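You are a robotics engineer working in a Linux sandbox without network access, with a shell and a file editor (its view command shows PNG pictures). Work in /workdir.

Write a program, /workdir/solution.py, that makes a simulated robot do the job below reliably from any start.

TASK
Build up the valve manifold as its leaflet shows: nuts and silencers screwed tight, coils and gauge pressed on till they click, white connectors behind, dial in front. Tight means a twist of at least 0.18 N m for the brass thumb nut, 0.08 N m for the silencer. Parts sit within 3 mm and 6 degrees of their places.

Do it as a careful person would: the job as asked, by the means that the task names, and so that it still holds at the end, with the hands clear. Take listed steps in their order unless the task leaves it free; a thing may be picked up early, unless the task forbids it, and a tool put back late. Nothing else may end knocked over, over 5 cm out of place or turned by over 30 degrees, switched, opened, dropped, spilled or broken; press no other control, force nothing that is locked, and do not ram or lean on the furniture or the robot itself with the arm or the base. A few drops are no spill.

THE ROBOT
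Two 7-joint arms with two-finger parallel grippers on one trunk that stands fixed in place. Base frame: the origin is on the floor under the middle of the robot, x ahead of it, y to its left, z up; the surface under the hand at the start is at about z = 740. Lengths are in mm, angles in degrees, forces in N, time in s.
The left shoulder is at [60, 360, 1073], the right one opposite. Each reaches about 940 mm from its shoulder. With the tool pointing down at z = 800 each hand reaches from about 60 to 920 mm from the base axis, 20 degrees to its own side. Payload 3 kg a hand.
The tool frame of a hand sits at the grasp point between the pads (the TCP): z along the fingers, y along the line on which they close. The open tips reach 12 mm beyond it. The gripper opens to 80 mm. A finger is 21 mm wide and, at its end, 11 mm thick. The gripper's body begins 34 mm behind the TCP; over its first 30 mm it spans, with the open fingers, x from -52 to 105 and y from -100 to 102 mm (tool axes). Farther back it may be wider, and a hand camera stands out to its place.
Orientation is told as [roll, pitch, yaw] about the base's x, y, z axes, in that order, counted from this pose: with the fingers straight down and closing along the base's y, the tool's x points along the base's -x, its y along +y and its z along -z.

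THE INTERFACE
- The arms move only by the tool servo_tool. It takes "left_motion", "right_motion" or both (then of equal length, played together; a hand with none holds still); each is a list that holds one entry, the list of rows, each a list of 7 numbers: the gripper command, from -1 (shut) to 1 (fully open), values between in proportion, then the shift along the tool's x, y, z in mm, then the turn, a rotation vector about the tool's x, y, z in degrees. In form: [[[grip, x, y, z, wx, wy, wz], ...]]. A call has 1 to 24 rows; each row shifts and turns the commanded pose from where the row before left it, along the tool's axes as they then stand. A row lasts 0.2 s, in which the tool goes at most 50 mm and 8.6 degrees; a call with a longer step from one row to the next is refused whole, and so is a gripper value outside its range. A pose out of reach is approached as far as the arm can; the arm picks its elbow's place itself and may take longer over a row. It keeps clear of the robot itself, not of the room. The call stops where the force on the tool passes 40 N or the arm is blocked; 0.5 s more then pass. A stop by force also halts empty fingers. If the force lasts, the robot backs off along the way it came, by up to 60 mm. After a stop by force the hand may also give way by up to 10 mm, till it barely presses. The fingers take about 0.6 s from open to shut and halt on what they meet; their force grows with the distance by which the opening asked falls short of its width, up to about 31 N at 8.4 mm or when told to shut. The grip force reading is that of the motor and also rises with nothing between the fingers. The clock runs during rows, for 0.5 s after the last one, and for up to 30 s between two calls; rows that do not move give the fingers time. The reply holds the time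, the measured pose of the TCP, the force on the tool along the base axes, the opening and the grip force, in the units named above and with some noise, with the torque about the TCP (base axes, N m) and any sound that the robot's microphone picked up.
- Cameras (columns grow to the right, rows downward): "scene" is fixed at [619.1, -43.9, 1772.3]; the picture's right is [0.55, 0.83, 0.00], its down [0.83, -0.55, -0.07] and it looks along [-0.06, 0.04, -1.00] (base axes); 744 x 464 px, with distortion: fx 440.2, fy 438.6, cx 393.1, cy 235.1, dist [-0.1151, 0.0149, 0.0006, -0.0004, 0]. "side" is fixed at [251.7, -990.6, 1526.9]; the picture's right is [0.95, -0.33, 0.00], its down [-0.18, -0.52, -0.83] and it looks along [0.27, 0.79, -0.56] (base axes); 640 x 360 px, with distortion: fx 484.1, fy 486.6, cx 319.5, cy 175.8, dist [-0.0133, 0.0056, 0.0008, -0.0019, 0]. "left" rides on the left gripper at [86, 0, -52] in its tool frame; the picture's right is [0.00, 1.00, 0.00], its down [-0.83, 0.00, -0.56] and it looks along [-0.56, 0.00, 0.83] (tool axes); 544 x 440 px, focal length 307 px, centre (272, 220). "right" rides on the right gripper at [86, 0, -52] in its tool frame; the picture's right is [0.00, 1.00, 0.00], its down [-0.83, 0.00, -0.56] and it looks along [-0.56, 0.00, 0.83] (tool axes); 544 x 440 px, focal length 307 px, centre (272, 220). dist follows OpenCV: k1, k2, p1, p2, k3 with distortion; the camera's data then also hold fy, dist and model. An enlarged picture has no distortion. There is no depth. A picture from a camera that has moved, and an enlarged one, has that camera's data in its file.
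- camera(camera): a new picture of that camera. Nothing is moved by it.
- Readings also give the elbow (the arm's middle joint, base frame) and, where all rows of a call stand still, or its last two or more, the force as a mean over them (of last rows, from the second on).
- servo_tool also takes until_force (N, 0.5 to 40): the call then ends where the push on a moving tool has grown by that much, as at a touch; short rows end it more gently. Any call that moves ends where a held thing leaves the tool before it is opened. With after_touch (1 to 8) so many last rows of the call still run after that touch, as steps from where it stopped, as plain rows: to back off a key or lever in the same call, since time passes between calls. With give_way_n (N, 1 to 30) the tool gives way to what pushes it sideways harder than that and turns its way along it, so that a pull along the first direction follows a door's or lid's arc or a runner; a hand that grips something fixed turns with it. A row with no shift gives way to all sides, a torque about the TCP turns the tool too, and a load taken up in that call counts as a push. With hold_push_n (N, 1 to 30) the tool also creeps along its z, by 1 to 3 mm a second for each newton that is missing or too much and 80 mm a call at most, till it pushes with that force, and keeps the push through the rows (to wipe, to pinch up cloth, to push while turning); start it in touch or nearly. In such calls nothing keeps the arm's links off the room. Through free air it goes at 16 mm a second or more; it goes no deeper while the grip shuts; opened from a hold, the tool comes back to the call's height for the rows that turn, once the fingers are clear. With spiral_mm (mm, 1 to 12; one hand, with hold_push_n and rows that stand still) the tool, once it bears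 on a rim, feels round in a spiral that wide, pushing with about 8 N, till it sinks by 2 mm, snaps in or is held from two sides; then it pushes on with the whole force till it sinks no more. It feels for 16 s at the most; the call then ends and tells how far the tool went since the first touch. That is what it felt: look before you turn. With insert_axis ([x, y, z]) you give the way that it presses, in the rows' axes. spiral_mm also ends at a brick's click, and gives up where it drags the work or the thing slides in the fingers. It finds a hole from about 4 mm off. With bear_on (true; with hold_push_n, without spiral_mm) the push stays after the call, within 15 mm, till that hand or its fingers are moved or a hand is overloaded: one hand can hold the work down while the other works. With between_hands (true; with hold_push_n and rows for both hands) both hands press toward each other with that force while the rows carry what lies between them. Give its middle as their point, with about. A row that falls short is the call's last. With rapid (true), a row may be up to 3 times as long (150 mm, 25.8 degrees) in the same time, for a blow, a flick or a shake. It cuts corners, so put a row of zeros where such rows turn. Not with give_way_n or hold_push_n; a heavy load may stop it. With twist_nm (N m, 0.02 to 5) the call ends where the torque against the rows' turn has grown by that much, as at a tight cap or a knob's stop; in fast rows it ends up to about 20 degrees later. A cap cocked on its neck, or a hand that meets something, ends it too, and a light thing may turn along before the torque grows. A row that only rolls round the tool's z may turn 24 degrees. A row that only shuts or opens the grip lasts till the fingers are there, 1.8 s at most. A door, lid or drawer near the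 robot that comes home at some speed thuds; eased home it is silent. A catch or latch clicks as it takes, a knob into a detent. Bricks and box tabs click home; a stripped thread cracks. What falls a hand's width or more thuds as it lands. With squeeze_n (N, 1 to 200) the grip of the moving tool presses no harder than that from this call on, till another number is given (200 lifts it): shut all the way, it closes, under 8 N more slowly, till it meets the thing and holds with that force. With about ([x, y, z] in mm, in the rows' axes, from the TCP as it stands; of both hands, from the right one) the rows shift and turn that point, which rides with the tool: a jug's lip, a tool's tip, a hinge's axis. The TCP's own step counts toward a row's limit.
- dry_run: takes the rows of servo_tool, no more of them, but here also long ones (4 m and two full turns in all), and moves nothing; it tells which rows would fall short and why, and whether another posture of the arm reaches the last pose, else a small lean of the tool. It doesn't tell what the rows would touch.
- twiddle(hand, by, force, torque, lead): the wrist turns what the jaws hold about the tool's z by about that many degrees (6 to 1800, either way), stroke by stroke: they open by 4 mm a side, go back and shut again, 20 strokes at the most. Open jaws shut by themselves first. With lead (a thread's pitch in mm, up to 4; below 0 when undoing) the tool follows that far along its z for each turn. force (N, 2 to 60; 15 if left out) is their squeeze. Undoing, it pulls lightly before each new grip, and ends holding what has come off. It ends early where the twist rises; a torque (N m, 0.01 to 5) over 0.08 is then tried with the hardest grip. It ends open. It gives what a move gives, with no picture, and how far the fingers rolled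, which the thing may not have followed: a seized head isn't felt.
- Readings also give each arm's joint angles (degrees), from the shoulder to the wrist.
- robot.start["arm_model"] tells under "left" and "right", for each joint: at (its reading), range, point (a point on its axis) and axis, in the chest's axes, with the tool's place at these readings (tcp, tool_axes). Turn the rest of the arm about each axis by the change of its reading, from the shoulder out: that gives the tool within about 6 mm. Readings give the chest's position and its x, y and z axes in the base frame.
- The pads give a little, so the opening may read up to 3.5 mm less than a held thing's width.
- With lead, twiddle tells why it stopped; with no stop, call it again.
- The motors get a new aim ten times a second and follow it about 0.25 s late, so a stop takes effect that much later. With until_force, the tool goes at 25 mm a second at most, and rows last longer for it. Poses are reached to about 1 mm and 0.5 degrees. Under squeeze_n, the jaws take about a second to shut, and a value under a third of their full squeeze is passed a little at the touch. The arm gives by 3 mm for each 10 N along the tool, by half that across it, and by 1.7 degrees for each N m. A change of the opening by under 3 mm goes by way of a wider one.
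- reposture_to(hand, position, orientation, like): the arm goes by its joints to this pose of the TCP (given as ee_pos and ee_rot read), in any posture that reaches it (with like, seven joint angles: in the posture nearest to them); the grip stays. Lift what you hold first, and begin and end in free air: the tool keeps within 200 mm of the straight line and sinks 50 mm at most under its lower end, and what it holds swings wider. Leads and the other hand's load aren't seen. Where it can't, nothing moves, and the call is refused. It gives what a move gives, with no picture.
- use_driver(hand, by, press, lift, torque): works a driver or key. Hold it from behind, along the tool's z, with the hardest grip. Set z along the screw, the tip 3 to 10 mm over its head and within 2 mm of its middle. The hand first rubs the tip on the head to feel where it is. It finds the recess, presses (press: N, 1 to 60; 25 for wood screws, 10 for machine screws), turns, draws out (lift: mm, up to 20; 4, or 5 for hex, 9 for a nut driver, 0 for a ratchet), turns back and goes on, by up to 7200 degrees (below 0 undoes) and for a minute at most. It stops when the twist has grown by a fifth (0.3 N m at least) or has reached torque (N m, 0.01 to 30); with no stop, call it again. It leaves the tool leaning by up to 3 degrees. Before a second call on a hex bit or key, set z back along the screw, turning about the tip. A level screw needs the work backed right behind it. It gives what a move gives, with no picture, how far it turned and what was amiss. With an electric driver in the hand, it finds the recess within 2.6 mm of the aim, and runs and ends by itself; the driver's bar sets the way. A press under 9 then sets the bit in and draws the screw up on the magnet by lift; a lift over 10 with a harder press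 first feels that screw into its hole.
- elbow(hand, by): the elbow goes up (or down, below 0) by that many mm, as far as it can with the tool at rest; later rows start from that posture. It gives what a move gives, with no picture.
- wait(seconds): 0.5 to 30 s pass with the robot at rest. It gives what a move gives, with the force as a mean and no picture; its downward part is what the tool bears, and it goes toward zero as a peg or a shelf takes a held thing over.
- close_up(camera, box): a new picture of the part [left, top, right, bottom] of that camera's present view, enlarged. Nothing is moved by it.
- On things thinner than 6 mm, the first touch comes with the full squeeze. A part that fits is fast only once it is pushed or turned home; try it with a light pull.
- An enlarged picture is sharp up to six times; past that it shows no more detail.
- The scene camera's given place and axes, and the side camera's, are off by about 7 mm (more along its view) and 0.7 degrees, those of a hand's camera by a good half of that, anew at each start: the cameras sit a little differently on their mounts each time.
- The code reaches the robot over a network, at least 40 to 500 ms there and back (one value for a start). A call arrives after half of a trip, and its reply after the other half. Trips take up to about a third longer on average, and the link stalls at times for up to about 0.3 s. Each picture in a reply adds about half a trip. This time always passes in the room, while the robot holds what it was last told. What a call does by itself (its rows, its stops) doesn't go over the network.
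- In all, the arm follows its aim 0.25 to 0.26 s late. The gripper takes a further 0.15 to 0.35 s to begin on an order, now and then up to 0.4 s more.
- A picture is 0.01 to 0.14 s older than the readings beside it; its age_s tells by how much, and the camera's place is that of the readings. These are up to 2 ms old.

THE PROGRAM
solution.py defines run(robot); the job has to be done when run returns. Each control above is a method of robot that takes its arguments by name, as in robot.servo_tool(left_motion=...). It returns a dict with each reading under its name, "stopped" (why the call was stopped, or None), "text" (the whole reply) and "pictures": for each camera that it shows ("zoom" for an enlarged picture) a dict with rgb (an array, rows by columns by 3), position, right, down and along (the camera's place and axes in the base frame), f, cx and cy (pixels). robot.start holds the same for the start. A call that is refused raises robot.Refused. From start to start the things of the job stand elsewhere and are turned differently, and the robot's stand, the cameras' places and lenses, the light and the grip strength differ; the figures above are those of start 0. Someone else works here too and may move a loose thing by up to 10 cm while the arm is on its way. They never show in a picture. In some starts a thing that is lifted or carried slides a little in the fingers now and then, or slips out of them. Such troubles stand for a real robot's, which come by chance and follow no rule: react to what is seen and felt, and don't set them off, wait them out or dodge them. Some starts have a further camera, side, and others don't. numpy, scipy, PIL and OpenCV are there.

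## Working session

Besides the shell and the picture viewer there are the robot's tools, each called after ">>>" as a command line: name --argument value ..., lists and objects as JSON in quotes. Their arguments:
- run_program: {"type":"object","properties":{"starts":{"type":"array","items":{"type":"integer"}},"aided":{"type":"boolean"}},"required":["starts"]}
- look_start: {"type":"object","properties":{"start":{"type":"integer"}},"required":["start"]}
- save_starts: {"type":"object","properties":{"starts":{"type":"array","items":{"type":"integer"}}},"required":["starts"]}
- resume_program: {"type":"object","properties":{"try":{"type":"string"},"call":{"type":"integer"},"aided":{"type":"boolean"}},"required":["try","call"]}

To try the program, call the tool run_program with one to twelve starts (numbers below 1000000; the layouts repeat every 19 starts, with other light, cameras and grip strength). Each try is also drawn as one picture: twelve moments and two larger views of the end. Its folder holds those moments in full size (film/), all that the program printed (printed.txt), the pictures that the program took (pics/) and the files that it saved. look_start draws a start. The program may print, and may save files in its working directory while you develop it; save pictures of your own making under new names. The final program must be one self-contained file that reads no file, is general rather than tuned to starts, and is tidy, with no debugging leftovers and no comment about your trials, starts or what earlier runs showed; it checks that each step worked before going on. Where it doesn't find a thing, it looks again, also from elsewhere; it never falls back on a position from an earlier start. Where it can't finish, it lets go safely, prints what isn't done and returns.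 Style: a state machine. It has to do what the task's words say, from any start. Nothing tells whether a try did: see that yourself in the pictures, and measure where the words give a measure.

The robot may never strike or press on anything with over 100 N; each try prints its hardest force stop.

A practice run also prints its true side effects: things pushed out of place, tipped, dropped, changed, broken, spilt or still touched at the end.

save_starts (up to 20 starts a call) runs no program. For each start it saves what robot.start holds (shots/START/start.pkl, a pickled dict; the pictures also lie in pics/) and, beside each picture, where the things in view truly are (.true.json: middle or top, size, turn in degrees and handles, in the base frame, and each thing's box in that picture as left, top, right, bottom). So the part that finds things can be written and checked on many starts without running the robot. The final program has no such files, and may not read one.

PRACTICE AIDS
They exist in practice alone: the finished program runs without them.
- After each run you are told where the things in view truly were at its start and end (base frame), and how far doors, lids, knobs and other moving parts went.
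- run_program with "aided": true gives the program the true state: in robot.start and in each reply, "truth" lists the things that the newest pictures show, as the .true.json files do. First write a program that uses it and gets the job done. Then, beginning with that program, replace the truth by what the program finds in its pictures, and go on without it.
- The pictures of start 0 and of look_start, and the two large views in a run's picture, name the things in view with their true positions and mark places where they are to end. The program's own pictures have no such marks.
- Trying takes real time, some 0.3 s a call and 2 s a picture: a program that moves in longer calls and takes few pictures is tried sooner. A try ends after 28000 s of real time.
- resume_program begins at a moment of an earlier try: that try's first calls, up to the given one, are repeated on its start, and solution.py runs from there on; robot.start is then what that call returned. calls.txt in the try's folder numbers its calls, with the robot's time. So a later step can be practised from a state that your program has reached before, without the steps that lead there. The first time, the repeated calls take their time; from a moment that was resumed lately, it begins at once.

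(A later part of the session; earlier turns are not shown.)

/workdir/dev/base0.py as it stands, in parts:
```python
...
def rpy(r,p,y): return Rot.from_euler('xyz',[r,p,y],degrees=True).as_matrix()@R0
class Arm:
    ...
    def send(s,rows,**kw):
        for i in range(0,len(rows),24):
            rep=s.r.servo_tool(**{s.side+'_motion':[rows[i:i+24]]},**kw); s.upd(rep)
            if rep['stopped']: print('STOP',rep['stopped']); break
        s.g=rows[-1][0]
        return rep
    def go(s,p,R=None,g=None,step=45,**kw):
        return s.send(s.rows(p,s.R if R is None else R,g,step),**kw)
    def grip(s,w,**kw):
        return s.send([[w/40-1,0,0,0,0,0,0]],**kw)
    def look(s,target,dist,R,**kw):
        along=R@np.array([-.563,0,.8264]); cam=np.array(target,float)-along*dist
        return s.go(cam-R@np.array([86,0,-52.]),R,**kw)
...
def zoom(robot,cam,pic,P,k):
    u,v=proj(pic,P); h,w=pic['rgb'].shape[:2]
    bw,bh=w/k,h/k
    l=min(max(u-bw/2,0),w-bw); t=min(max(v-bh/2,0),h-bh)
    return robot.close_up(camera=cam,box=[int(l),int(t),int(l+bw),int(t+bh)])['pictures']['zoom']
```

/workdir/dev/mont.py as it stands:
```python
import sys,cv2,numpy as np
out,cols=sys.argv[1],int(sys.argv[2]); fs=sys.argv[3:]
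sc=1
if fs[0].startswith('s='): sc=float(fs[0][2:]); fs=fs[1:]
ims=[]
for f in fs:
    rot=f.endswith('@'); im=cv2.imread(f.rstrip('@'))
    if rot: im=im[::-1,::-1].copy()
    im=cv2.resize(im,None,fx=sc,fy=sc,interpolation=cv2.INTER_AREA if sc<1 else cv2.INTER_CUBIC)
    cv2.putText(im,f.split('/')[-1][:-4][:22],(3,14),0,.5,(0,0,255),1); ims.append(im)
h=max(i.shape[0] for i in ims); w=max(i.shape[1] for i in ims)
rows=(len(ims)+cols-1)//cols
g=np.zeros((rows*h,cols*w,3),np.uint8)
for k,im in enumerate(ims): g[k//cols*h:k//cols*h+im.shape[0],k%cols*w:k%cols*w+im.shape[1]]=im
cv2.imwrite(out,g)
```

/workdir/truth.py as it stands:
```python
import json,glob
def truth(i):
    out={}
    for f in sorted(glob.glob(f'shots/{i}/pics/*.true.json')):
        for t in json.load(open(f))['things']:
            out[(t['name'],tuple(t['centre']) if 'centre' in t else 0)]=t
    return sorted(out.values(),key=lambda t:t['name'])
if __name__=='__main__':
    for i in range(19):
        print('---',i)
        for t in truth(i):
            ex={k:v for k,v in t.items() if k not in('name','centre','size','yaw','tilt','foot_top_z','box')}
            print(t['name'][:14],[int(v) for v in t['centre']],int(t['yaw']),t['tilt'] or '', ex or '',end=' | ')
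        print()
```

View /tmp/a.png

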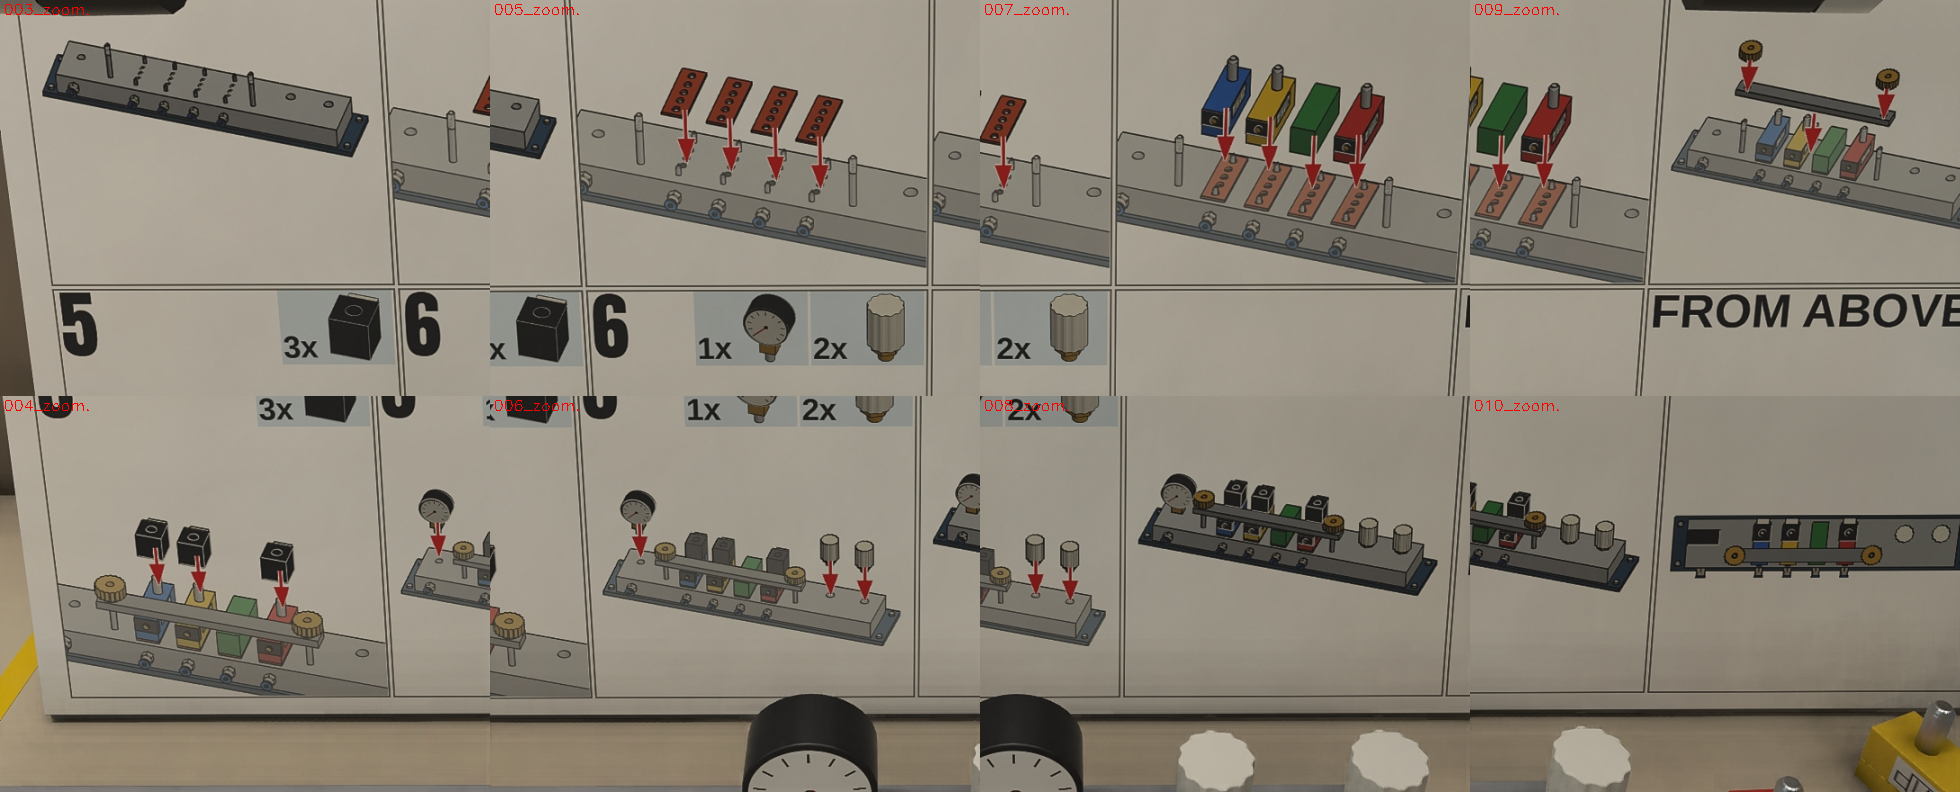

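View /tmp/b.png

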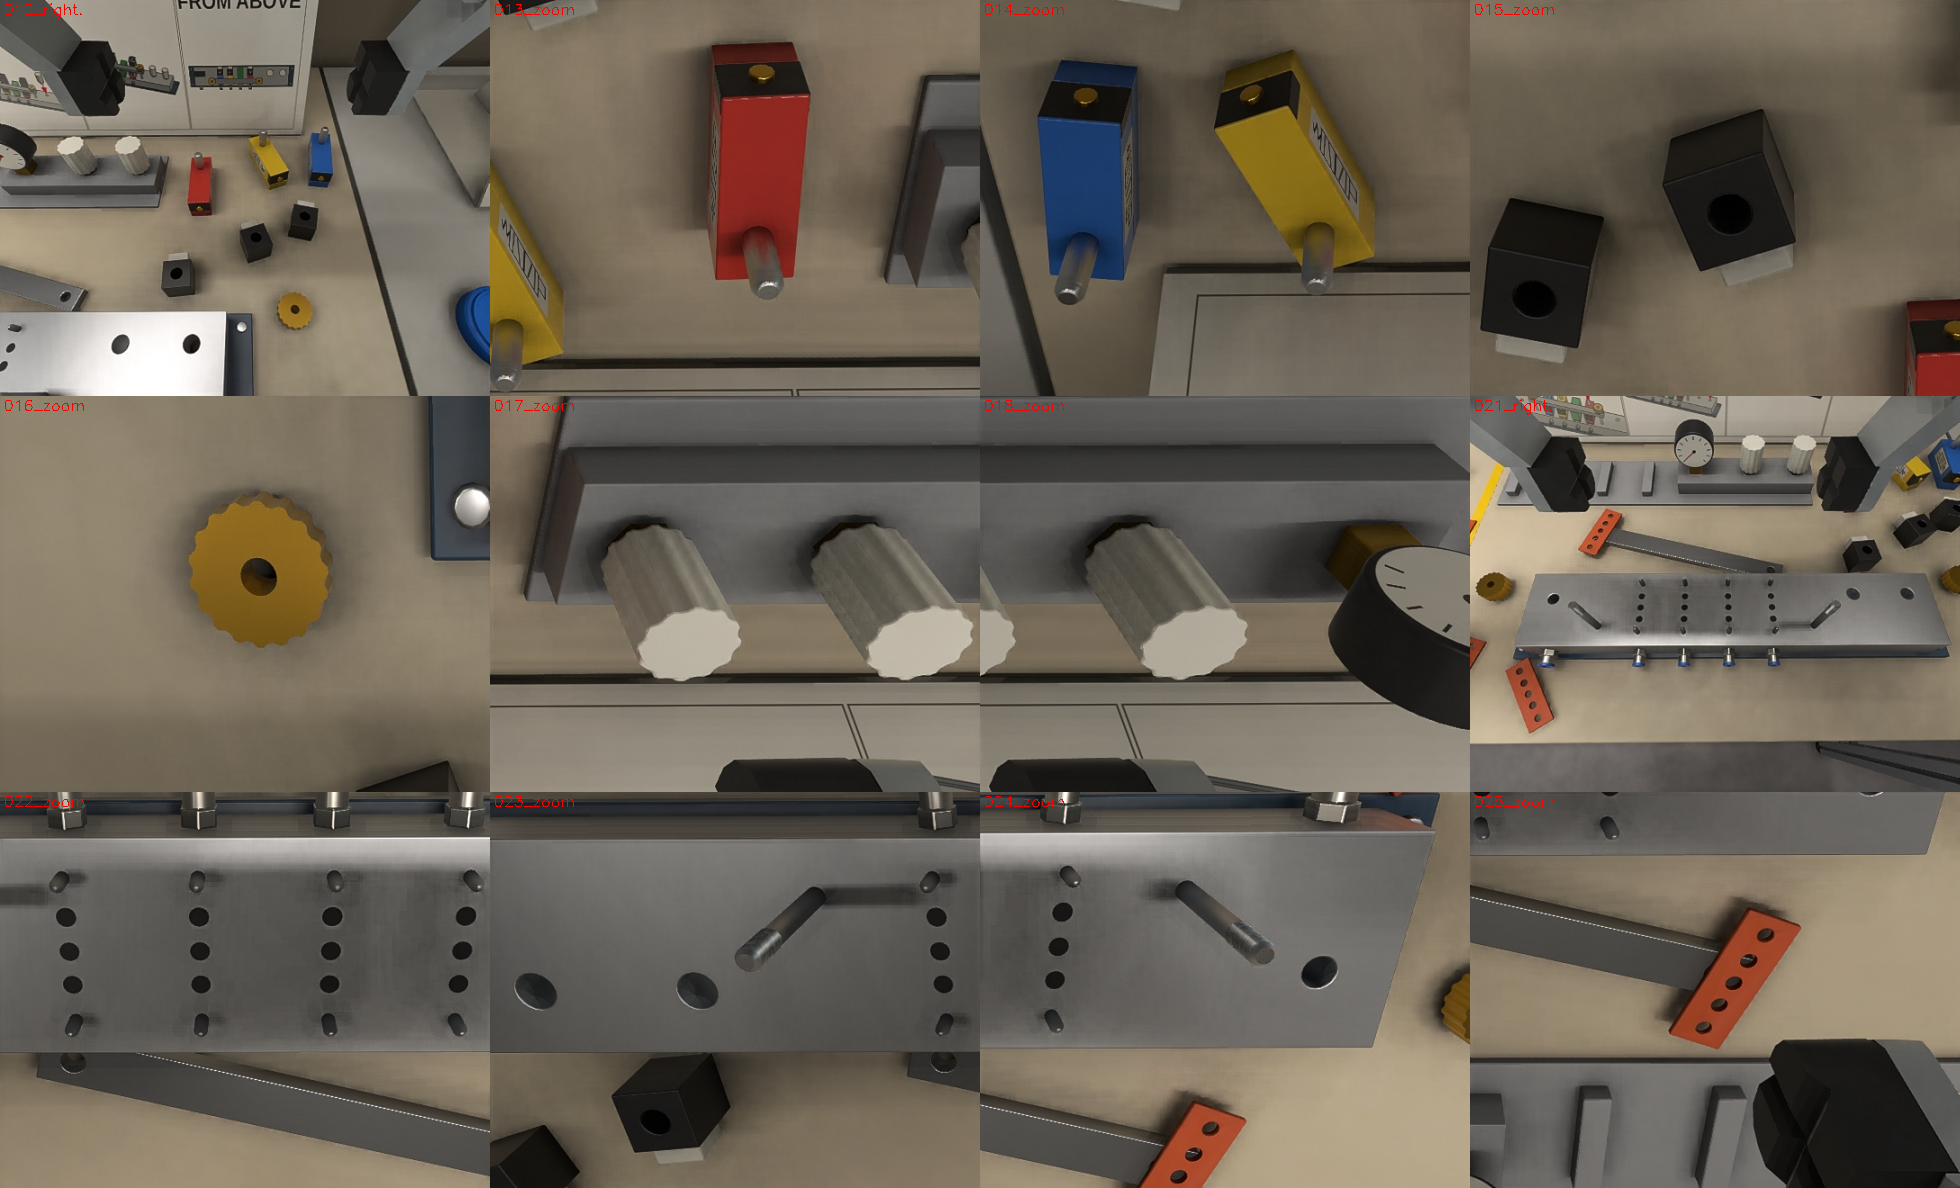

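```bash
cd /workdir; cat > dev/rect.py <<'E'
import pickle,cv2,numpy as np,sys
sys.path.insert(0,'/workdir')
def project(pic,P):
    d=np.asarray(P,float)-pic['position']; z=d@pic['along']
    x=(d@pic['right'])/z; y=(d@pic['down'])/z
    if 'dist' in pic:
        k1,k2,p1,p2,k3=pic['dist']; r=x*x+y*y; s=1+k1*r+k2*r*r+k3*r**3
        x,y=x*s+2*p1*x*y+p2*(r+2*x*x), y*s+p1*(r+2*y*y)+2*p2*x*y
    return np.stack([pic['cx']+pic['f']*x,pic['cy']+pic.get('fy',pic['f'])*y],-1)
def rect(pic,x0,x1,y0,y1,z,res):
    xs=np.arange(x1,x0,-res); ys=np.arange(y1,y0,-res)
    X,Y=np.meshgrid(xs,ys,indexing='ij')
    uv=project(pic,np.stack([X,Y,np.full_like(X,z,dtype=float)],-1)).astype(np.float32)
    return cv2.remap(pic['rgb'],uv[...,0],uv[...,1],cv2.INTER_CUBIC)
E
python3 -c "
import sys; sys.path.insert(0,'dev')
from rect import *
from truth import truth
ims=[]
for i in range(19):
    s=pickle.load(open(f'shots/{i}/start.pkl','rb'))
    sil=[t['centre'] for t in truth(i) if t['name']=='silencer' and t['tilt']==0]
    c=max(sil,key=lambda c:c[1])
    a=rect(s['pictures']['right'],c[0]-60,c[0]+200,c[1]-130,c[1]+170,760,0.8)[:,:,::-1].copy()
    cv2.putText(a,str(i),(5,25),0,1,(0,0,255),2); ims.append(a[:324,:374])
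ims.append(ims[0]*0)
cv2.imwrite('/tmp/a.png',np.vstack([np.hstack(ims[r*5:r*5+5]) for r in range(4)]))
"
```

```text
(no output)
```

View /tmp/a.png

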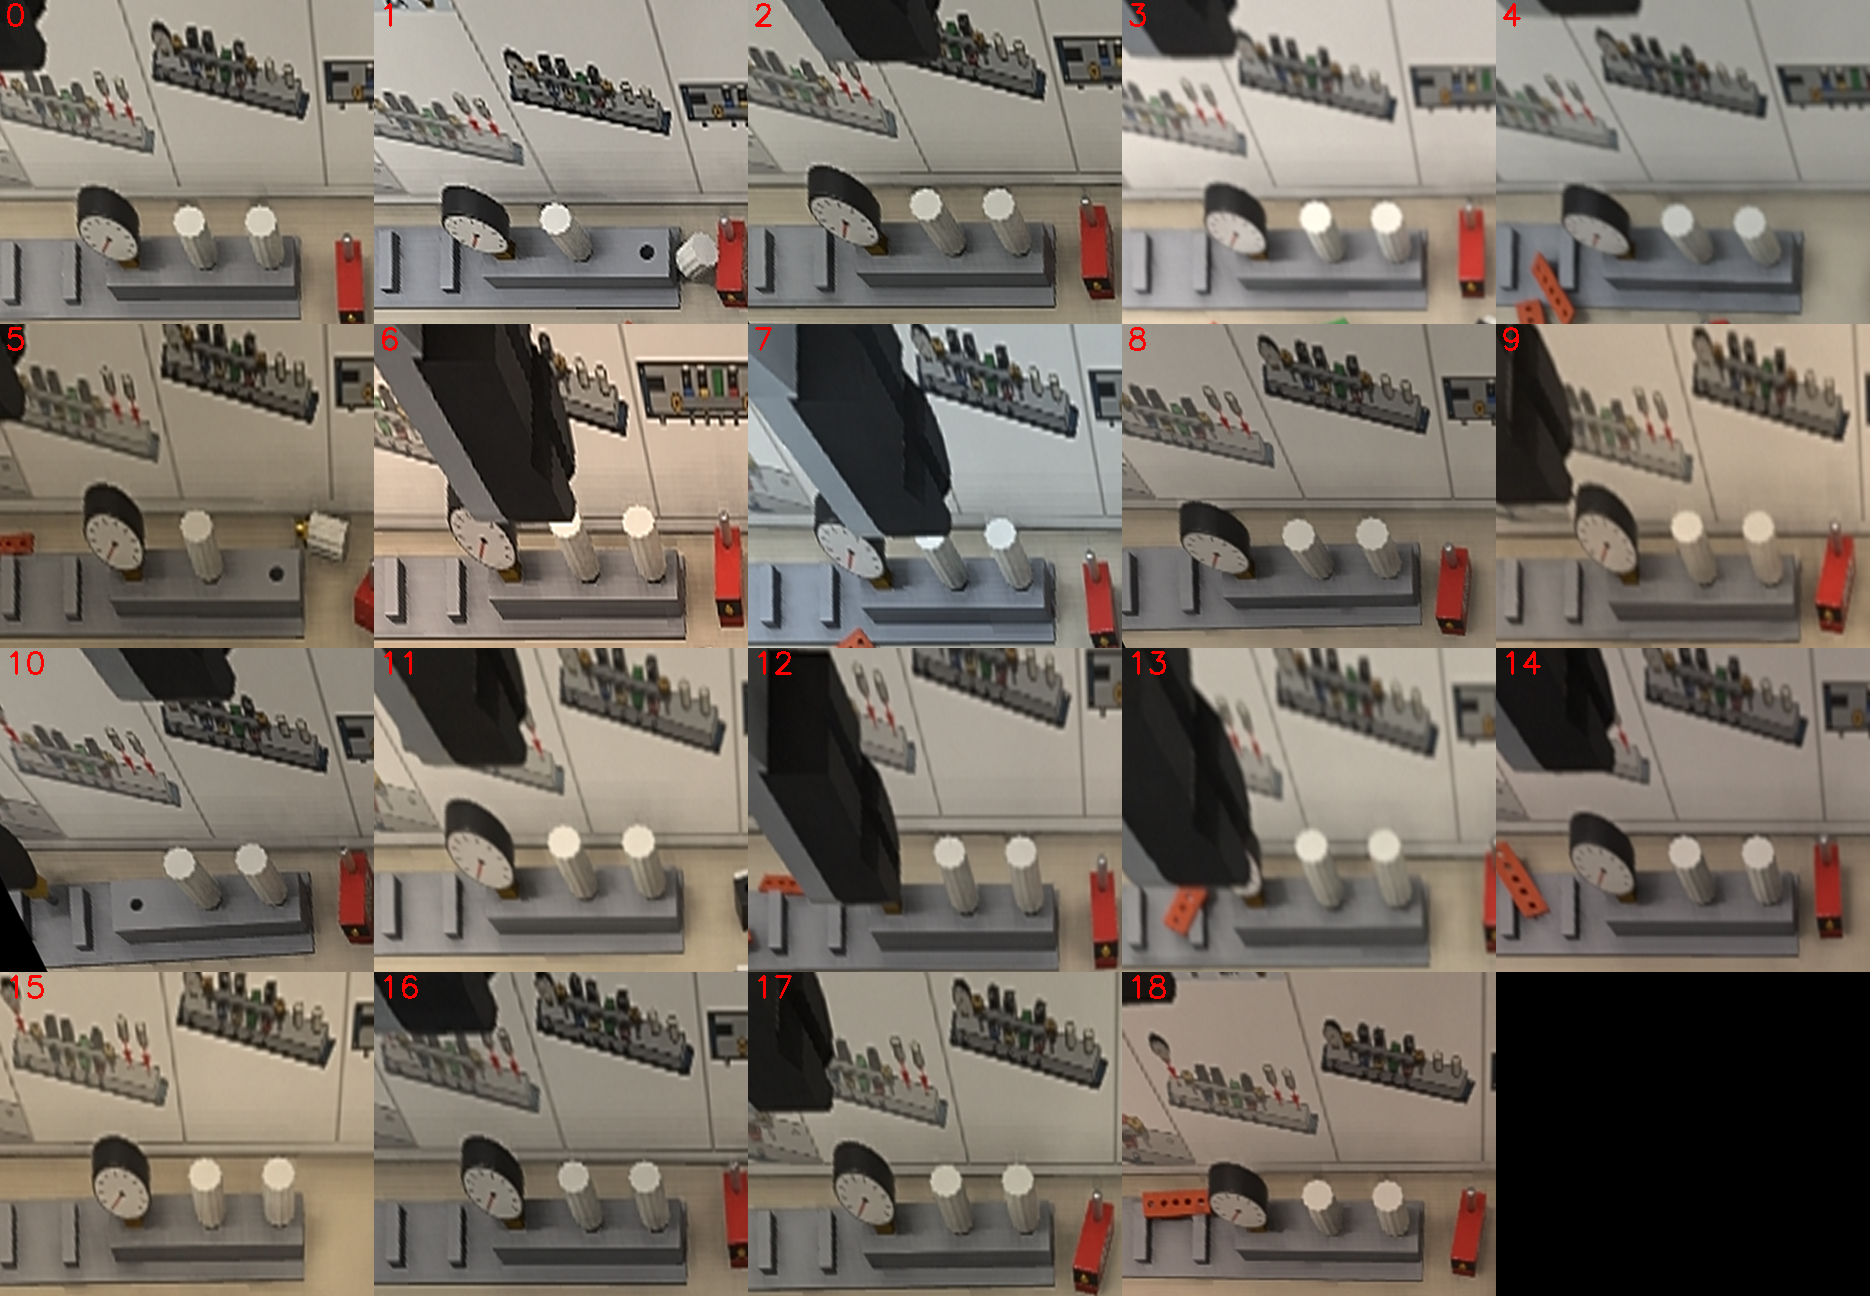

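```bash
cd /workdir/dev && cat > e2.py <<'E'
def run(robot):
    R=Arm(robot,'right'); L=Arm(robot,'left')
    L.go([500,380,1080])
    T=np.array([618,0,768.])
    for o,d in (((0,10,0),200),((0,10,55),200),((0,10,-55),200),((0,32,0),170),((0,-20,0),220),((20,5,20),200),((-20,5,-20),200),((0,5,90),220),((0,5,-90),220)):
        Rt=rpy(*o); along=Rt@np.array([-.563,0,.8264]); want=T-along*d-Rt@np.array([86,0,-52.])
        rep=R.look(T,d,Rt)
        print(o,np.round(R.p-want,1),rep['right_ee_rot'],rep['right_joint angles'],rep.get("right joints allow a turn about the tool's z of"))
        pic=robot.camera(camera='right')['pictures']['right']
        print(np.round(R.R.T@(pic['position']-R.p),2), np.round(R.R.T@pic['along'],4))
        zoom(robot,'right',pic,T,2)
    R.go([545,-100,800],rpy(0,0,0))
    for i in range(3):
        rep=R.send([[1,0,0,0,0,0,0]]); print('still',R.p,rep['right_ee_rot'])
    for i in range(3):
        rep=R.go([545,-100,800],rpy(0,0,0)); print('again',R.p,rep['right_ee_rot'])
    for w in (80,40,20,0):
        rep=R.grip(w); print(w,R.w,rep['right_gripper_force'],rep['t'])
        pic=robot.camera(camera='right')['pictures']['right']
        if w<=20: robot.close_up(camera='right',box=[181,293,363,440])
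        R.go([545,-100,760],rpy(0,0,0))
        rep=R.go([545,-100,745],rpy(0,0,0),step=2,until_force=4); print(R.p,R.f,rep['t'])
        print(rep['text'].split('\n')[-1])
        rep=R.send([[R.g,0,0,0,0,0,0]]*2); print(R.p,R.f)
        R.go([545,-100,800],rpy(0,0,0))
    # side views
    R.grip(80)
    R.go([450,-100,900])
    for T in ([618,-90,780],[618,90,780]):
        R.look(T,200,rpy(0,-45,0))
        pic=robot.camera(camera='right')['pictures']['right']
        zoom(robot,'right',pic,T,3)
E
cat base0.py e2.py > ../solution.py
```

```text
(no output)
```

>>> run_program --starts '[0]'

```text
start 0: the program ran to its end; ended at 105 s after 77 calls; force stops 0; side effects: none; picture: runs/003_start0/film.png
truly, at the start (base frame, mm): valve gasket middle [546.0, 146.0, 744.0], turned -58.0 degrees; valve gasket middle [698.0, 265.0, 741.0], turned 84.0 degrees; valve gasket middle [566.0, 214.0, 741.0], turned 75.0 degrees; valve gasket middle [704.0, 112.0, 749.0], turned 69.0 degrees; blue valve middle [799.0, -282.0, 761.0], turned -97.0 degrees; yellow valve middle [797.0, -227.0, 761.0], turned -69.0 degrees; red valve middle [765.0, -159.0, 761.0], turned -88.0 degrees; blanking block middle [557.0, -259.0, 752.0], turned -101.0 degrees; clamp bar middle [680.0, 23.0, 744.0], turned 75.0 degrees; solenoid coil middle [675.0, -149.0, 752.0], turned -84.0 degrees; solenoid coil middle [706.0, -211.0, 752.0], turned -71.0 degrees; solenoid coil middle [726.0, -256.0, 752.0], turned -103.0 degrees; brass thumb nut middle [640.0, 200.0, 747.0], turned -79.0 degrees; silencer middle [780.0, -45.0, 773.0], turned 0.0 degrees; brass thumb nut middle [647.0, -240.0, 747.0], turned 33.0 degrees; silencer middle [780.0, -97.0, 773.0],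 turned 0.0 degrees
truly, at the end (base frame, mm): valve gasket middle [546.0, 146.0, 744.0], turned -58.0 degrees; valve gasket middle [698.0, 265.0, 741.0], turned 84.0 degrees; valve gasket middle [566.0, 214.0, 741.0], turned 75.0 degrees; valve gasket middle [704.0, 112.0, 749.0], turned 69.0 degrees; blue valve middle [799.0, -282.0, 761.0], turned -97.0 degrees; yellow valve middle [797.0, -227.0, 761.0], turned -69.0 degrees; red valve middle [765.0, -159.0, 761.0], turned -88.0 degrees; blanking block middle [557.0, -259.0, 752.0], turned -101.0 degrees; clamp bar middle [680.0, 23.0, 744.0], turned 75.0 degrees; solenoid coil middle [675.0, -149.0, 752.0], turned -84.0 degrees; solenoid coil middle [706.0, -211.0, 752.0], turned -71.0 degrees; solenoid coil middle [726.0, -256.0, 752.0], turned -103.0 degrees; brass thumb nut middle [640.0, 200.0, 747.0], turned -79.0 degrees; silencer middle [780.0, -45.0, 773.0], turned 0.0 degrees; brass thumb nut middle [647.0, -240.0, 747.0], turned 33.0 degrees; silencer middle [780.0, -97.0, 773.0], turned 0.0 degrees
(0, 10, 0) [-0.4 -0.9  0.1] [-0.1, 9.9, 0.0] [23.2, 36.3, 10.4, 93.5, -1.1, 59.2, 32.6] [100.0, -270.0]
[ 86.59   0.81 -51.78] [-0.5622  0.0016  0.8269]
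(0, 10, 55) [-0.1  0.8  0.4] [0.3, 9.9, 55.3] [20.0, 37.6, 16.3, 92.0, -14.9, 61.9, -13.2] [160.0, -210.0]
[ 85.66   0.11 -52.15] [-5.631e-01 -3.000e-04  8.264e-01]
(0, 10, -55) [ 0.7 -0.3  0.4] [-0.2, 10.0, -55.3] [28.8, 33.2, 2.9, 99.8, 11.2, 48.4, 79.0] [50.0, -320.0]
[ 87.13   0.45 -51.86] [-0.5631  0.002   0.8265]
(0, 32, 0) [-0.6  0.7  0.4] [0.1, 31.6, 0.0] [21.8, 68.7, 12.3, 40.9, 3.6, 98.9, 28.9] [90.0, -250.0]
[ 85.78   0.39 -51.84] [-0.5592  0.0026  0.829 ]
(0, -20, 0) [-0.6 -1.1 -0.3] [-0.1, -19.9, 0.2] [43.3, 21.0, -6.9, 126.7, -30.7, 18.8, 65.1] [120.0, -290.0]
[ 86.57   0.66 -52.29] [-0.5625  0.0017  0.8267]
(20, 5, 20) [ 0.8 -0.1 -0.4] [20.2, 5.1, 20.0] [2.6, 34.5, 25.5, 104.4, 8.7, 47.6, -0.7] [130.0, -240.0]
[ 86.16   0.94 -52.01] [-5.624e-01 -1.000e-04  8.269e-01]
(-20, 5, -20) [ 0.6  1.1 -0.6] [-19.9, 4.7, -20.3] [34.4, 50.4, 5.2, 68.5, -10.6, 81.0, 61.4] [60.0, -280.0]
[ 86.51   0.85 -52.07] [-0.5631  0.0016  0.8263]
(0, 5, 90) [ 0.3 -0.4  0.4] [0.3, 5.2, 90.4] [10.4, 32.8, 24.3, 100.5, -21.4, 54.0, -45.5] [210.0, -180.0]
[ 85.99   0.14 -52.22] [-5.619e-01 -6.000e-04  8.272e-01]
(0, 5, -90) [-0.5  2.4  1.3] [0.0, 5.1, -90.1] [-14.7, 53.7, 61.2, 96.0, -49.4, 58.8, -208.8] [360.0, 0.0]
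[ 85.58   1.16 -51.09] [-5.627e-01 -4.000e-04  8.267e-01]
still [610.5  12.8 889.3] [0.4, 4.5, -80.5]
still [610.5  12.8 889.4] [0.4, 4.5, -80.5]
still [610.5  12.7 889.4] [0.4, 4.5, -80.5]
again [610.5  12.8 889.4] [0.4, 4.5, -80.5]
again [610.5  12.8 889.4] [0.4, 4.5, -80.5]
again [610.5  12.8 889.4] [0.4, 4.5, -80.5]
80 80.1 0.1 33.6
[548.9 -26.7 832.7] [ 0.1  0.7 -0.3] 57.2
chest axes: [[1.0, 0.0, -0.0001], [0.0, 1.0, -0.0002], [0.0001, 0.0002, 1.0]]
[549.  -26.5 832.7] [-0.9 -0.2 -0.2]
40 40.3 0.1 60.5
[533.2 -39.3 817.2] [-0.1  0.9  0.2] 72.0
chest axes: [[1.0, 0.0, -0.0001], [0.0, 1.0, 0.0001], [0.0001, -0.0001, 1.0]]
[533.1 -39.3 817.2] [-0.2 -0.1  0.4]
20 20.2 0.1 75.0
[535.3 -46.6 817.1] [-0.3 -0.1  0.3] 86.7
chest axes: [[1.0, 0.0, 0.0], [0.0, 1.0, 0.0], [0.0, 0.0, 1.0]]
[535.4 -46.6 817.2] [-1.  -0.5 -0.2]
0 0.0 24.3 89.4
[530.3 -50.1 809.3] [0.  0.1 0.5] 98.6
chest axes: [[1.0, 0.0, 0.0], [0.0, 1.0, 0.0], [0.0, 0.0, 1.0]]
[530.3 -50.  809.4] [-0.5  0.1  0.4]
```

```bash
cd /workdir/runs/003_start0/pics; ls *.png | tr '\n' ' '; python3 ../../../dev/mont.py /tmp/a.png 4 s=0.85 $(ls *_zoom.png | head -8)  $(ls *_zoom.png | tail -4)
```

```text
000_left.png 000_right.png 000_scene.png 000_side.png 003_right.png 004_zoom.png 007_right.png 008_zoom.png 010_right.png 011_zoom.png 014_right.png 015_zoom.png 017_right.png 018_zoom.png 020_right.png 021_zoom.png 024_right.png 025_zoom.png 027_right.png 028_zoom.png 031_right.png 032_zoom.png 042_right.png 056_right.png 067_right.png 068_zoom.png 077_right.png 078_zoom.png 089_right.png 090_zoom.png 092_right.png 093_zoom.png 
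```

View /tmp/a.png

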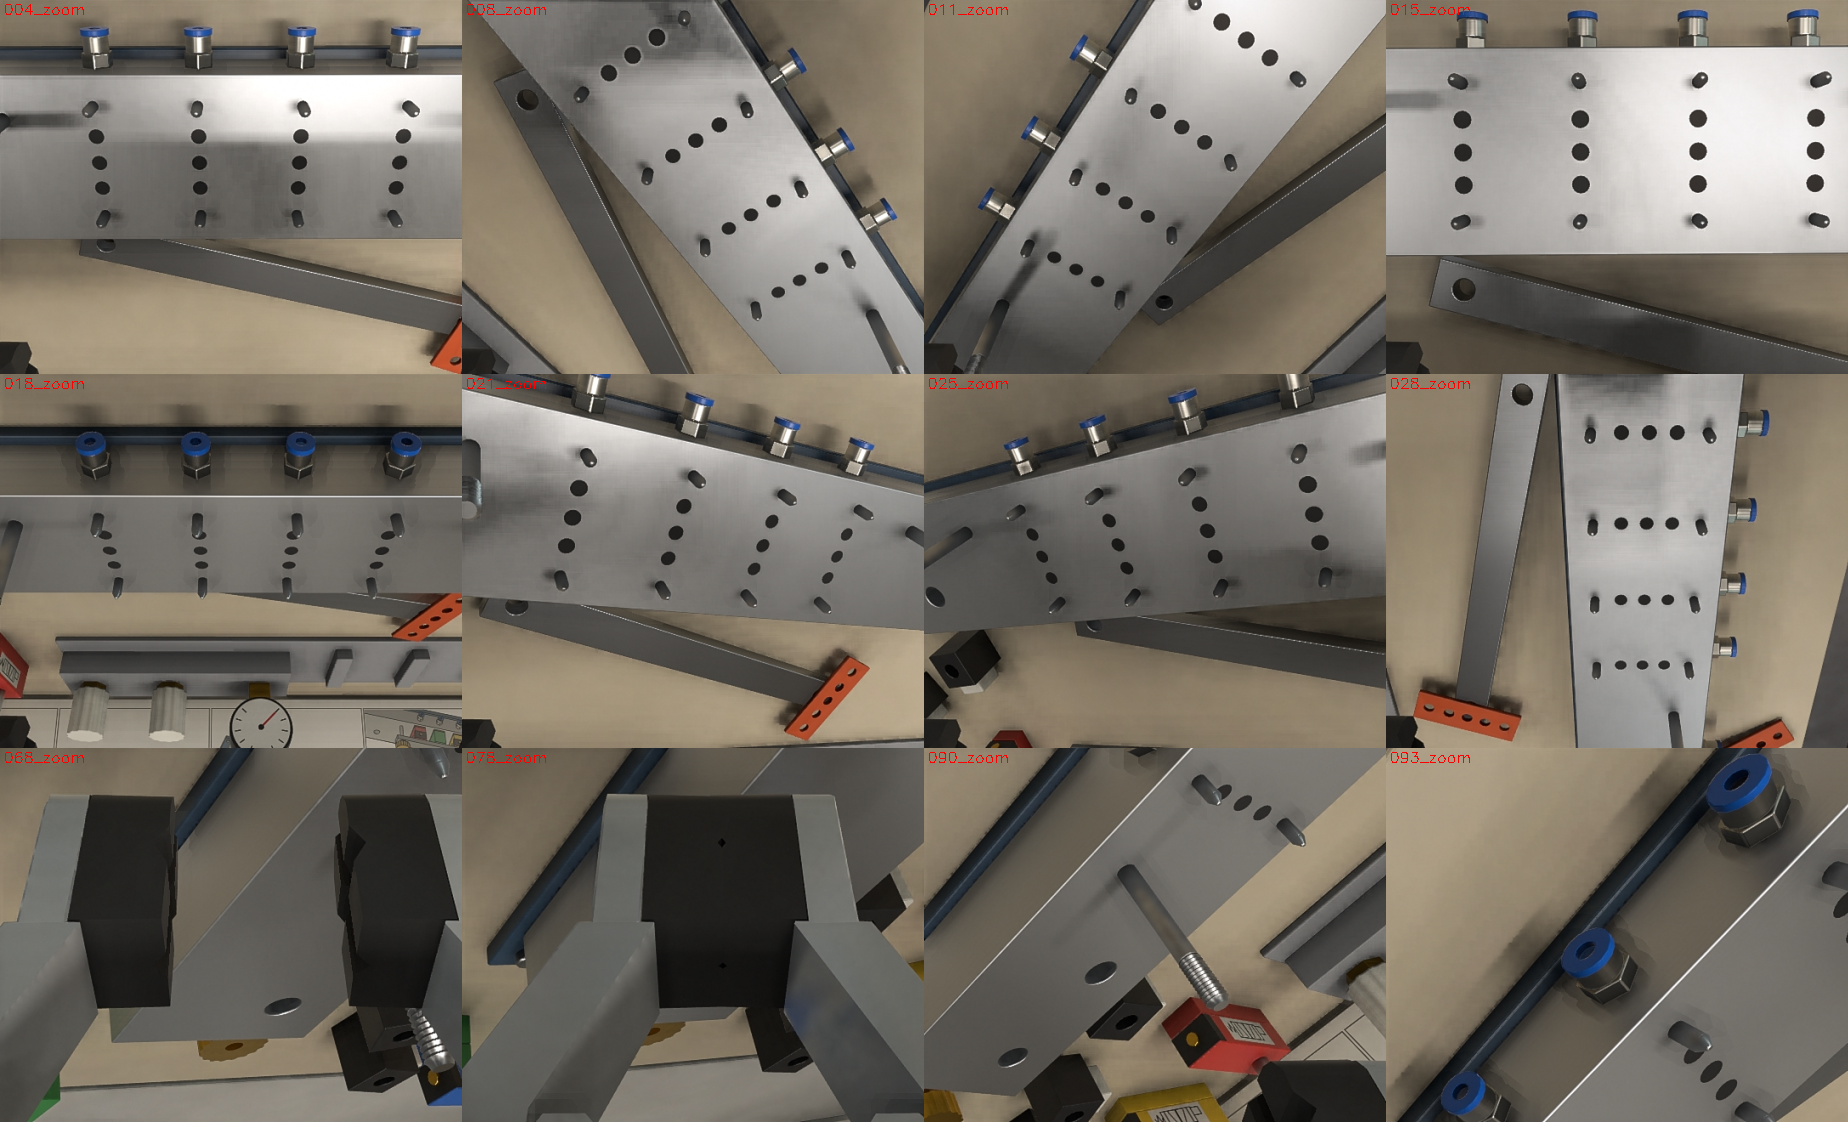

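```bash
cd /workdir/dev; cat > util.py <<'E'
import json,glob,cv2,numpy as np
from scipy.spatial.transform import Rotation as Rot
from scipy.optimize import least_squares
def load(f):
    f=f[:-4] if f.endswith('.png') else f
    d=json.load(open(f+'.json'))
    for k in ('position','right','down','along'): d[k]=np.array(d[k],float)
    d['rgb']=cv2.imread(f+'.png')[:,:,::-1].copy(); return d
def cam(pic,delta=None):
    R=np.stack([pic['right'],pic['down'],pic['along']],1); u,_,vt=np.linalg.svd(R); R=u@vt; p=pic['position']
    if delta is not None: p=p+R@delta[:3]; R=R@Rot.from_rotvec(np.radians(delta[3:6])).as_matrix()
    return R,p
def proj(pic,P,delta=None):
    R,p=cam(pic,delta); c=(np.asarray(P,float)-p)@R
    return np.stack([pic['cx']+pic['f']*c[...,0]/c[...,2],pic['cy']+pic['f']*c[...,1]/c[...,2]],-1)
def back(pic,uv,z,delta=None):
    R,p=cam(pic,delta); uv=np.asarray(uv,float)
    d=np.stack([(uv[...,0]-pic['cx'])/pic['f'],(uv[...,1]-pic['cy'])/pic['f'],np.ones(uv.shape[:-1])],-1)@R.T
    return p+d*((z-p[2])/d[...,2])[...,None]
E
cat > ba.py <<'E'
from util import *
fs=sorted(glob.glob('../runs/003_start0/pics/*_zoom.png'))[:8]
pics=[load(f) for f in fs]
def blobs(pic):
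    g=cv2.cvtColor(pic['rgb'],cv2.COLOR_RGB2GRAY).astype(np.float32)
    bg=cv2.morphologyEx(g,cv2.MORPH_CLOSE,np.ones((31,31)))
    r=g/np.maximum(bg,1)
    n,lab,st,c=cv2.connectedComponentsWithStats((r<0.62).astype(np.uint8))
    out=[]
    for i in range(1,n):
        if 40<st[i,4]<700:
            m=cv2.dilate((lab==i).astype(np.uint8),np.ones((3,3)))>0
            lo=np.percentile(r[lab==i],30); w=np.clip((0.92-r)/(0.92-lo),0,1)*m
            ys,xs=np.nonzero(m); w=w[ys,xs]; out.append([(xs*w).sum()/w.sum(),(ys*w).sum()/w.sum(),w.sum(),lo])
    return np.array(out)
B=[blobs(p) for p in pics]
for z in (764,768,772):
  P=back(pics[3],B[3][:,:2],z); Q=back(pics[0],B[0][:,:2],z)
  print(z,np.round(P[B[3][:,3]<.35][:4,:2],1).tolist(),np.round(Q[B[0][:,3]<.35][:4,:2],1).tolist())
grid=np.array([[a,b,0] for b in(-54,-18,18,54) for a in (-10,0,10)],float)
P=back(pics[3],B[3][:,:2],768); c=np.median(P[(B[3][:,2]>250)&(B[3][:,2]<450)],0); print(c)
x=np.array([620,5,768,0, 0,0,0,0,0,0, 1,1,0,0.])
def W(x): return (grid*[x[10],x[11],1])@Rot.from_euler('xyz',[x[12],x[13],x[3]],degrees=True).as_matrix().T+x[:3]
for gate in (22,14,6,3):
    obs=[]
    for p,b in zip(pics,B):
        uv=proj(p,W(x),x[4:10]); d=np.linalg.norm(uv[:,None]-b[None,:,:2],axis=2); j=d.argmin(1); ok=d.min(1)<gate
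        obs.append((ok,b[j,:2]))
    def res(x): return np.concatenate([(proj(p,W(x),x[4:10])-o[1])[o[0]].ravel() for p,o in zip(pics,obs)])
    s=least_squares(res,x,loss='soft_l1',f_scale=.5); x=s.x
    print(gate,[o[0].sum() for o in obs],np.round(x,3),np.std(res(x)))
for p,o in zip(pics,obs): print(np.round((proj(p,W(x),x[4:10])-o[1])[o[0]].mean(0),2),end=' ')
J=s.jac; print(np.round(np.sqrt(np.diag(np.linalg.inv(J.T@J)))*.3,3))
np.save('cal0.npy',x)
E
python3 ba.py; cat ../runs/003_start0/pics/003_right.json ../runs/003_start0/pics/004_zoom.json
```

```text
764 [[583.2, -13.5], [583.0, 26.3], [582.8, 66.4], [583.4, -53.2]] [[587.8, -13.5], [587.6, 25.6], [587.4, 64.8], [598.6, -51.4]]
768 [[583.8, -13.2], [583.6, 25.8], [583.4, 64.9], [584.0, -52.0]] [[586.6, -13.2], [586.5, 25.0], [586.3, 63.4], [597.2, -50.3]]
772 [[584.4, -12.9], [584.2, 25.2], [584.0, 63.4], [584.6, -50.8]] [[585.5, -12.9], [585.3, 24.5], [585.2, 62.0], [595.9, -49.2]]
[606.54486422  25.38397152 768.        ]
22 [np.int64(11), np.int64(12), np.int64(12), np.int64(12), np.int64(11), np.int64(12), np.int64(12), np.int64(11)] [ 6.20806e+02  2.73000e+00  7.73542e+02 -1.29100e+00 -2.63500e+00
  1.24700e+00  2.76300e+00 -7.69000e-01 -1.99000e-01  1.61400e+00
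  1.07800e+00  1.01200e+00  5.86000e-01 -6.35800e+00] 2.2779179227961737
14 [np.int64(11), np.int64(12), np.int64(12), np.int64(12), np.int64(10), np.int64(12), np.int64(12), np.int64(12)] [ 6.20786e+02  2.73500e+00  7.73542e+02 -1.16600e+00 -2.71300e+00
  1.34700e+00  3.35200e+00 -7.36000e-01 -1.72000e-01  1.48200e+00
  1.07400e+00  1.00800e+00  5.70000e-01 -6.45500e+00] 1.624061834902888
6 [np.int64(10), np.int64(12), np.int64(12), np.int64(12), np.int64(10), np.int64(12), np.int64(12), np.int64(12)] [ 6.20783e+02  2.74000e+00  7.73535e+02 -1.16900e+00 -2.71800e+00
  1.33000e+00  3.37100e+00 -7.42000e-01 -1.70000e-01  1.48600e+00
  1.07400e+00  1.00800e+00  5.71000e-01 -6.37400e+00] 1.2826195569048728
3 [np.int64(6), np.int64(12), np.int64(11), np.int64(12), np.int64(8), np.int64(10), np.int64(11), np.int64(12)] [ 6.20817e+02  2.74200e+00  7.73639e+02 -1.21700e+00 -2.67100e+00
  1.18400e+00  3.04000e+00 -7.84000e-01 -1.90000e-01  1.52600e+00
  1.07600e+00  1.01000e+00  5.53000e-01 -6.48200e+00] 1.092677386600348
[0.83 0.13] [0.26 0.27] [0.36 0.58] [-0.15  0.18] [-0.05 -0.09] [-0.34  0.24] [-0.2   0.65] [-0.41  0.43] [0.033 0.037 0.102 0.226 0.181 0.209 1.047 0.064 0.051 0.236 0.006 0.005
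 0.097 0.245]
{"position": [534.7, -0.0, 950.2], "right": [-0.0027, 1.0, -0.001], "down": [0.9113, 0.0029, 0.4117], "along": [0.4117, 0.0002, -0.9113], "f": 306.9, "cx": 272.0, "cy": 220.0, "age_s": 0.017}{"position": [534.6, -0.2, 949.9], "right": [-0.0029, 1.0, -0.0004], "down": [0.9112, 0.0028, 0.412], "along": [0.412, 0.0008, -0.9112], "f": 613.7, "cx": 274.0, "cy": 218.0, "age_s": 0.026}
```

```bash
cd /workdir/dev; sed -i 's/for b in(-54,-18,18,54)/for b in(-57,-19,19,57)/; s/x=np.array(\[620,5,768/x=np.array([607,6,772/; s/(22,14,6,3)/(14,10,6,3)/' ba.py; python3 ba.py | tail -14
```

```text
14 [np.int64(12), np.int64(6), np.int64(8), np.int64(12), np.int64(10), np.int64(12), np.int64(12), np.int64(0)] [ 6.10201e+02  2.94900e+00  7.72616e+02 -3.07000e-01 -2.88600e+00
  1.04100e+00  3.82900e+00 -8.53000e-01 -9.10000e-02  6.68000e-01
  1.00500e+00  9.52000e-01  3.56000e-01  2.10000e-02] 2.179371536042059
10 [np.int64(12), np.int64(12), np.int64(12), np.int64(12), np.int64(8), np.int64(12), np.int64(12), np.int64(12)] [ 6.10139e+02  2.94300e+00  7.72552e+02 -3.79000e-01 -2.70100e+00
  1.10700e+00  3.03100e+00 -8.15000e-01 -1.55000e-01  6.73000e-01
  1.01000e+00  9.57000e-01  2.63000e-01 -7.80000e-02] 0.42363742199015364
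6 [np.int64(12), np.int64(12), np.int64(12), np.int64(12), np.int64(8), np.int64(12), np.int64(12), np.int64(12)] [ 6.10139e+02  2.94300e+00  7.72552e+02 -3.79000e-01 -2.70100e+00
  1.10700e+00  3.03100e+00 -8.15000e-01 -1.55000e-01  6.73000e-01
  1.01000e+00  9.57000e-01  2.63000e-01 -7.80000e-02] 0.42363751249778514
3 [np.int64(12), np.int64(12), np.int64(12), np.int64(12), np.int64(8), np.int64(12), np.int64(12), np.int64(12)] [ 6.10139e+02  2.94300e+00  7.72552e+02 -3.79000e-01 -2.70100e+00
  1.10700e+00  3.03100e+00 -8.15000e-01 -1.55000e-01  6.73000e-01
  1.01000e+00  9.57000e-01  2.63000e-01 -7.80000e-02] 0.4236374759741388
[0.82 0.76] [ 0.54 -0.15] [ 0.07 -0.05] [-0.39 -0.36] [-0.19  0.01] [-0.44  0.22] [ 0.01 -0.3 ] [-0.18  0.02] [0.037 0.031 0.066 0.135 0.172 0.143 0.758 0.044 0.05  0.142 0.004 0.004
 0.065 0.193]
```

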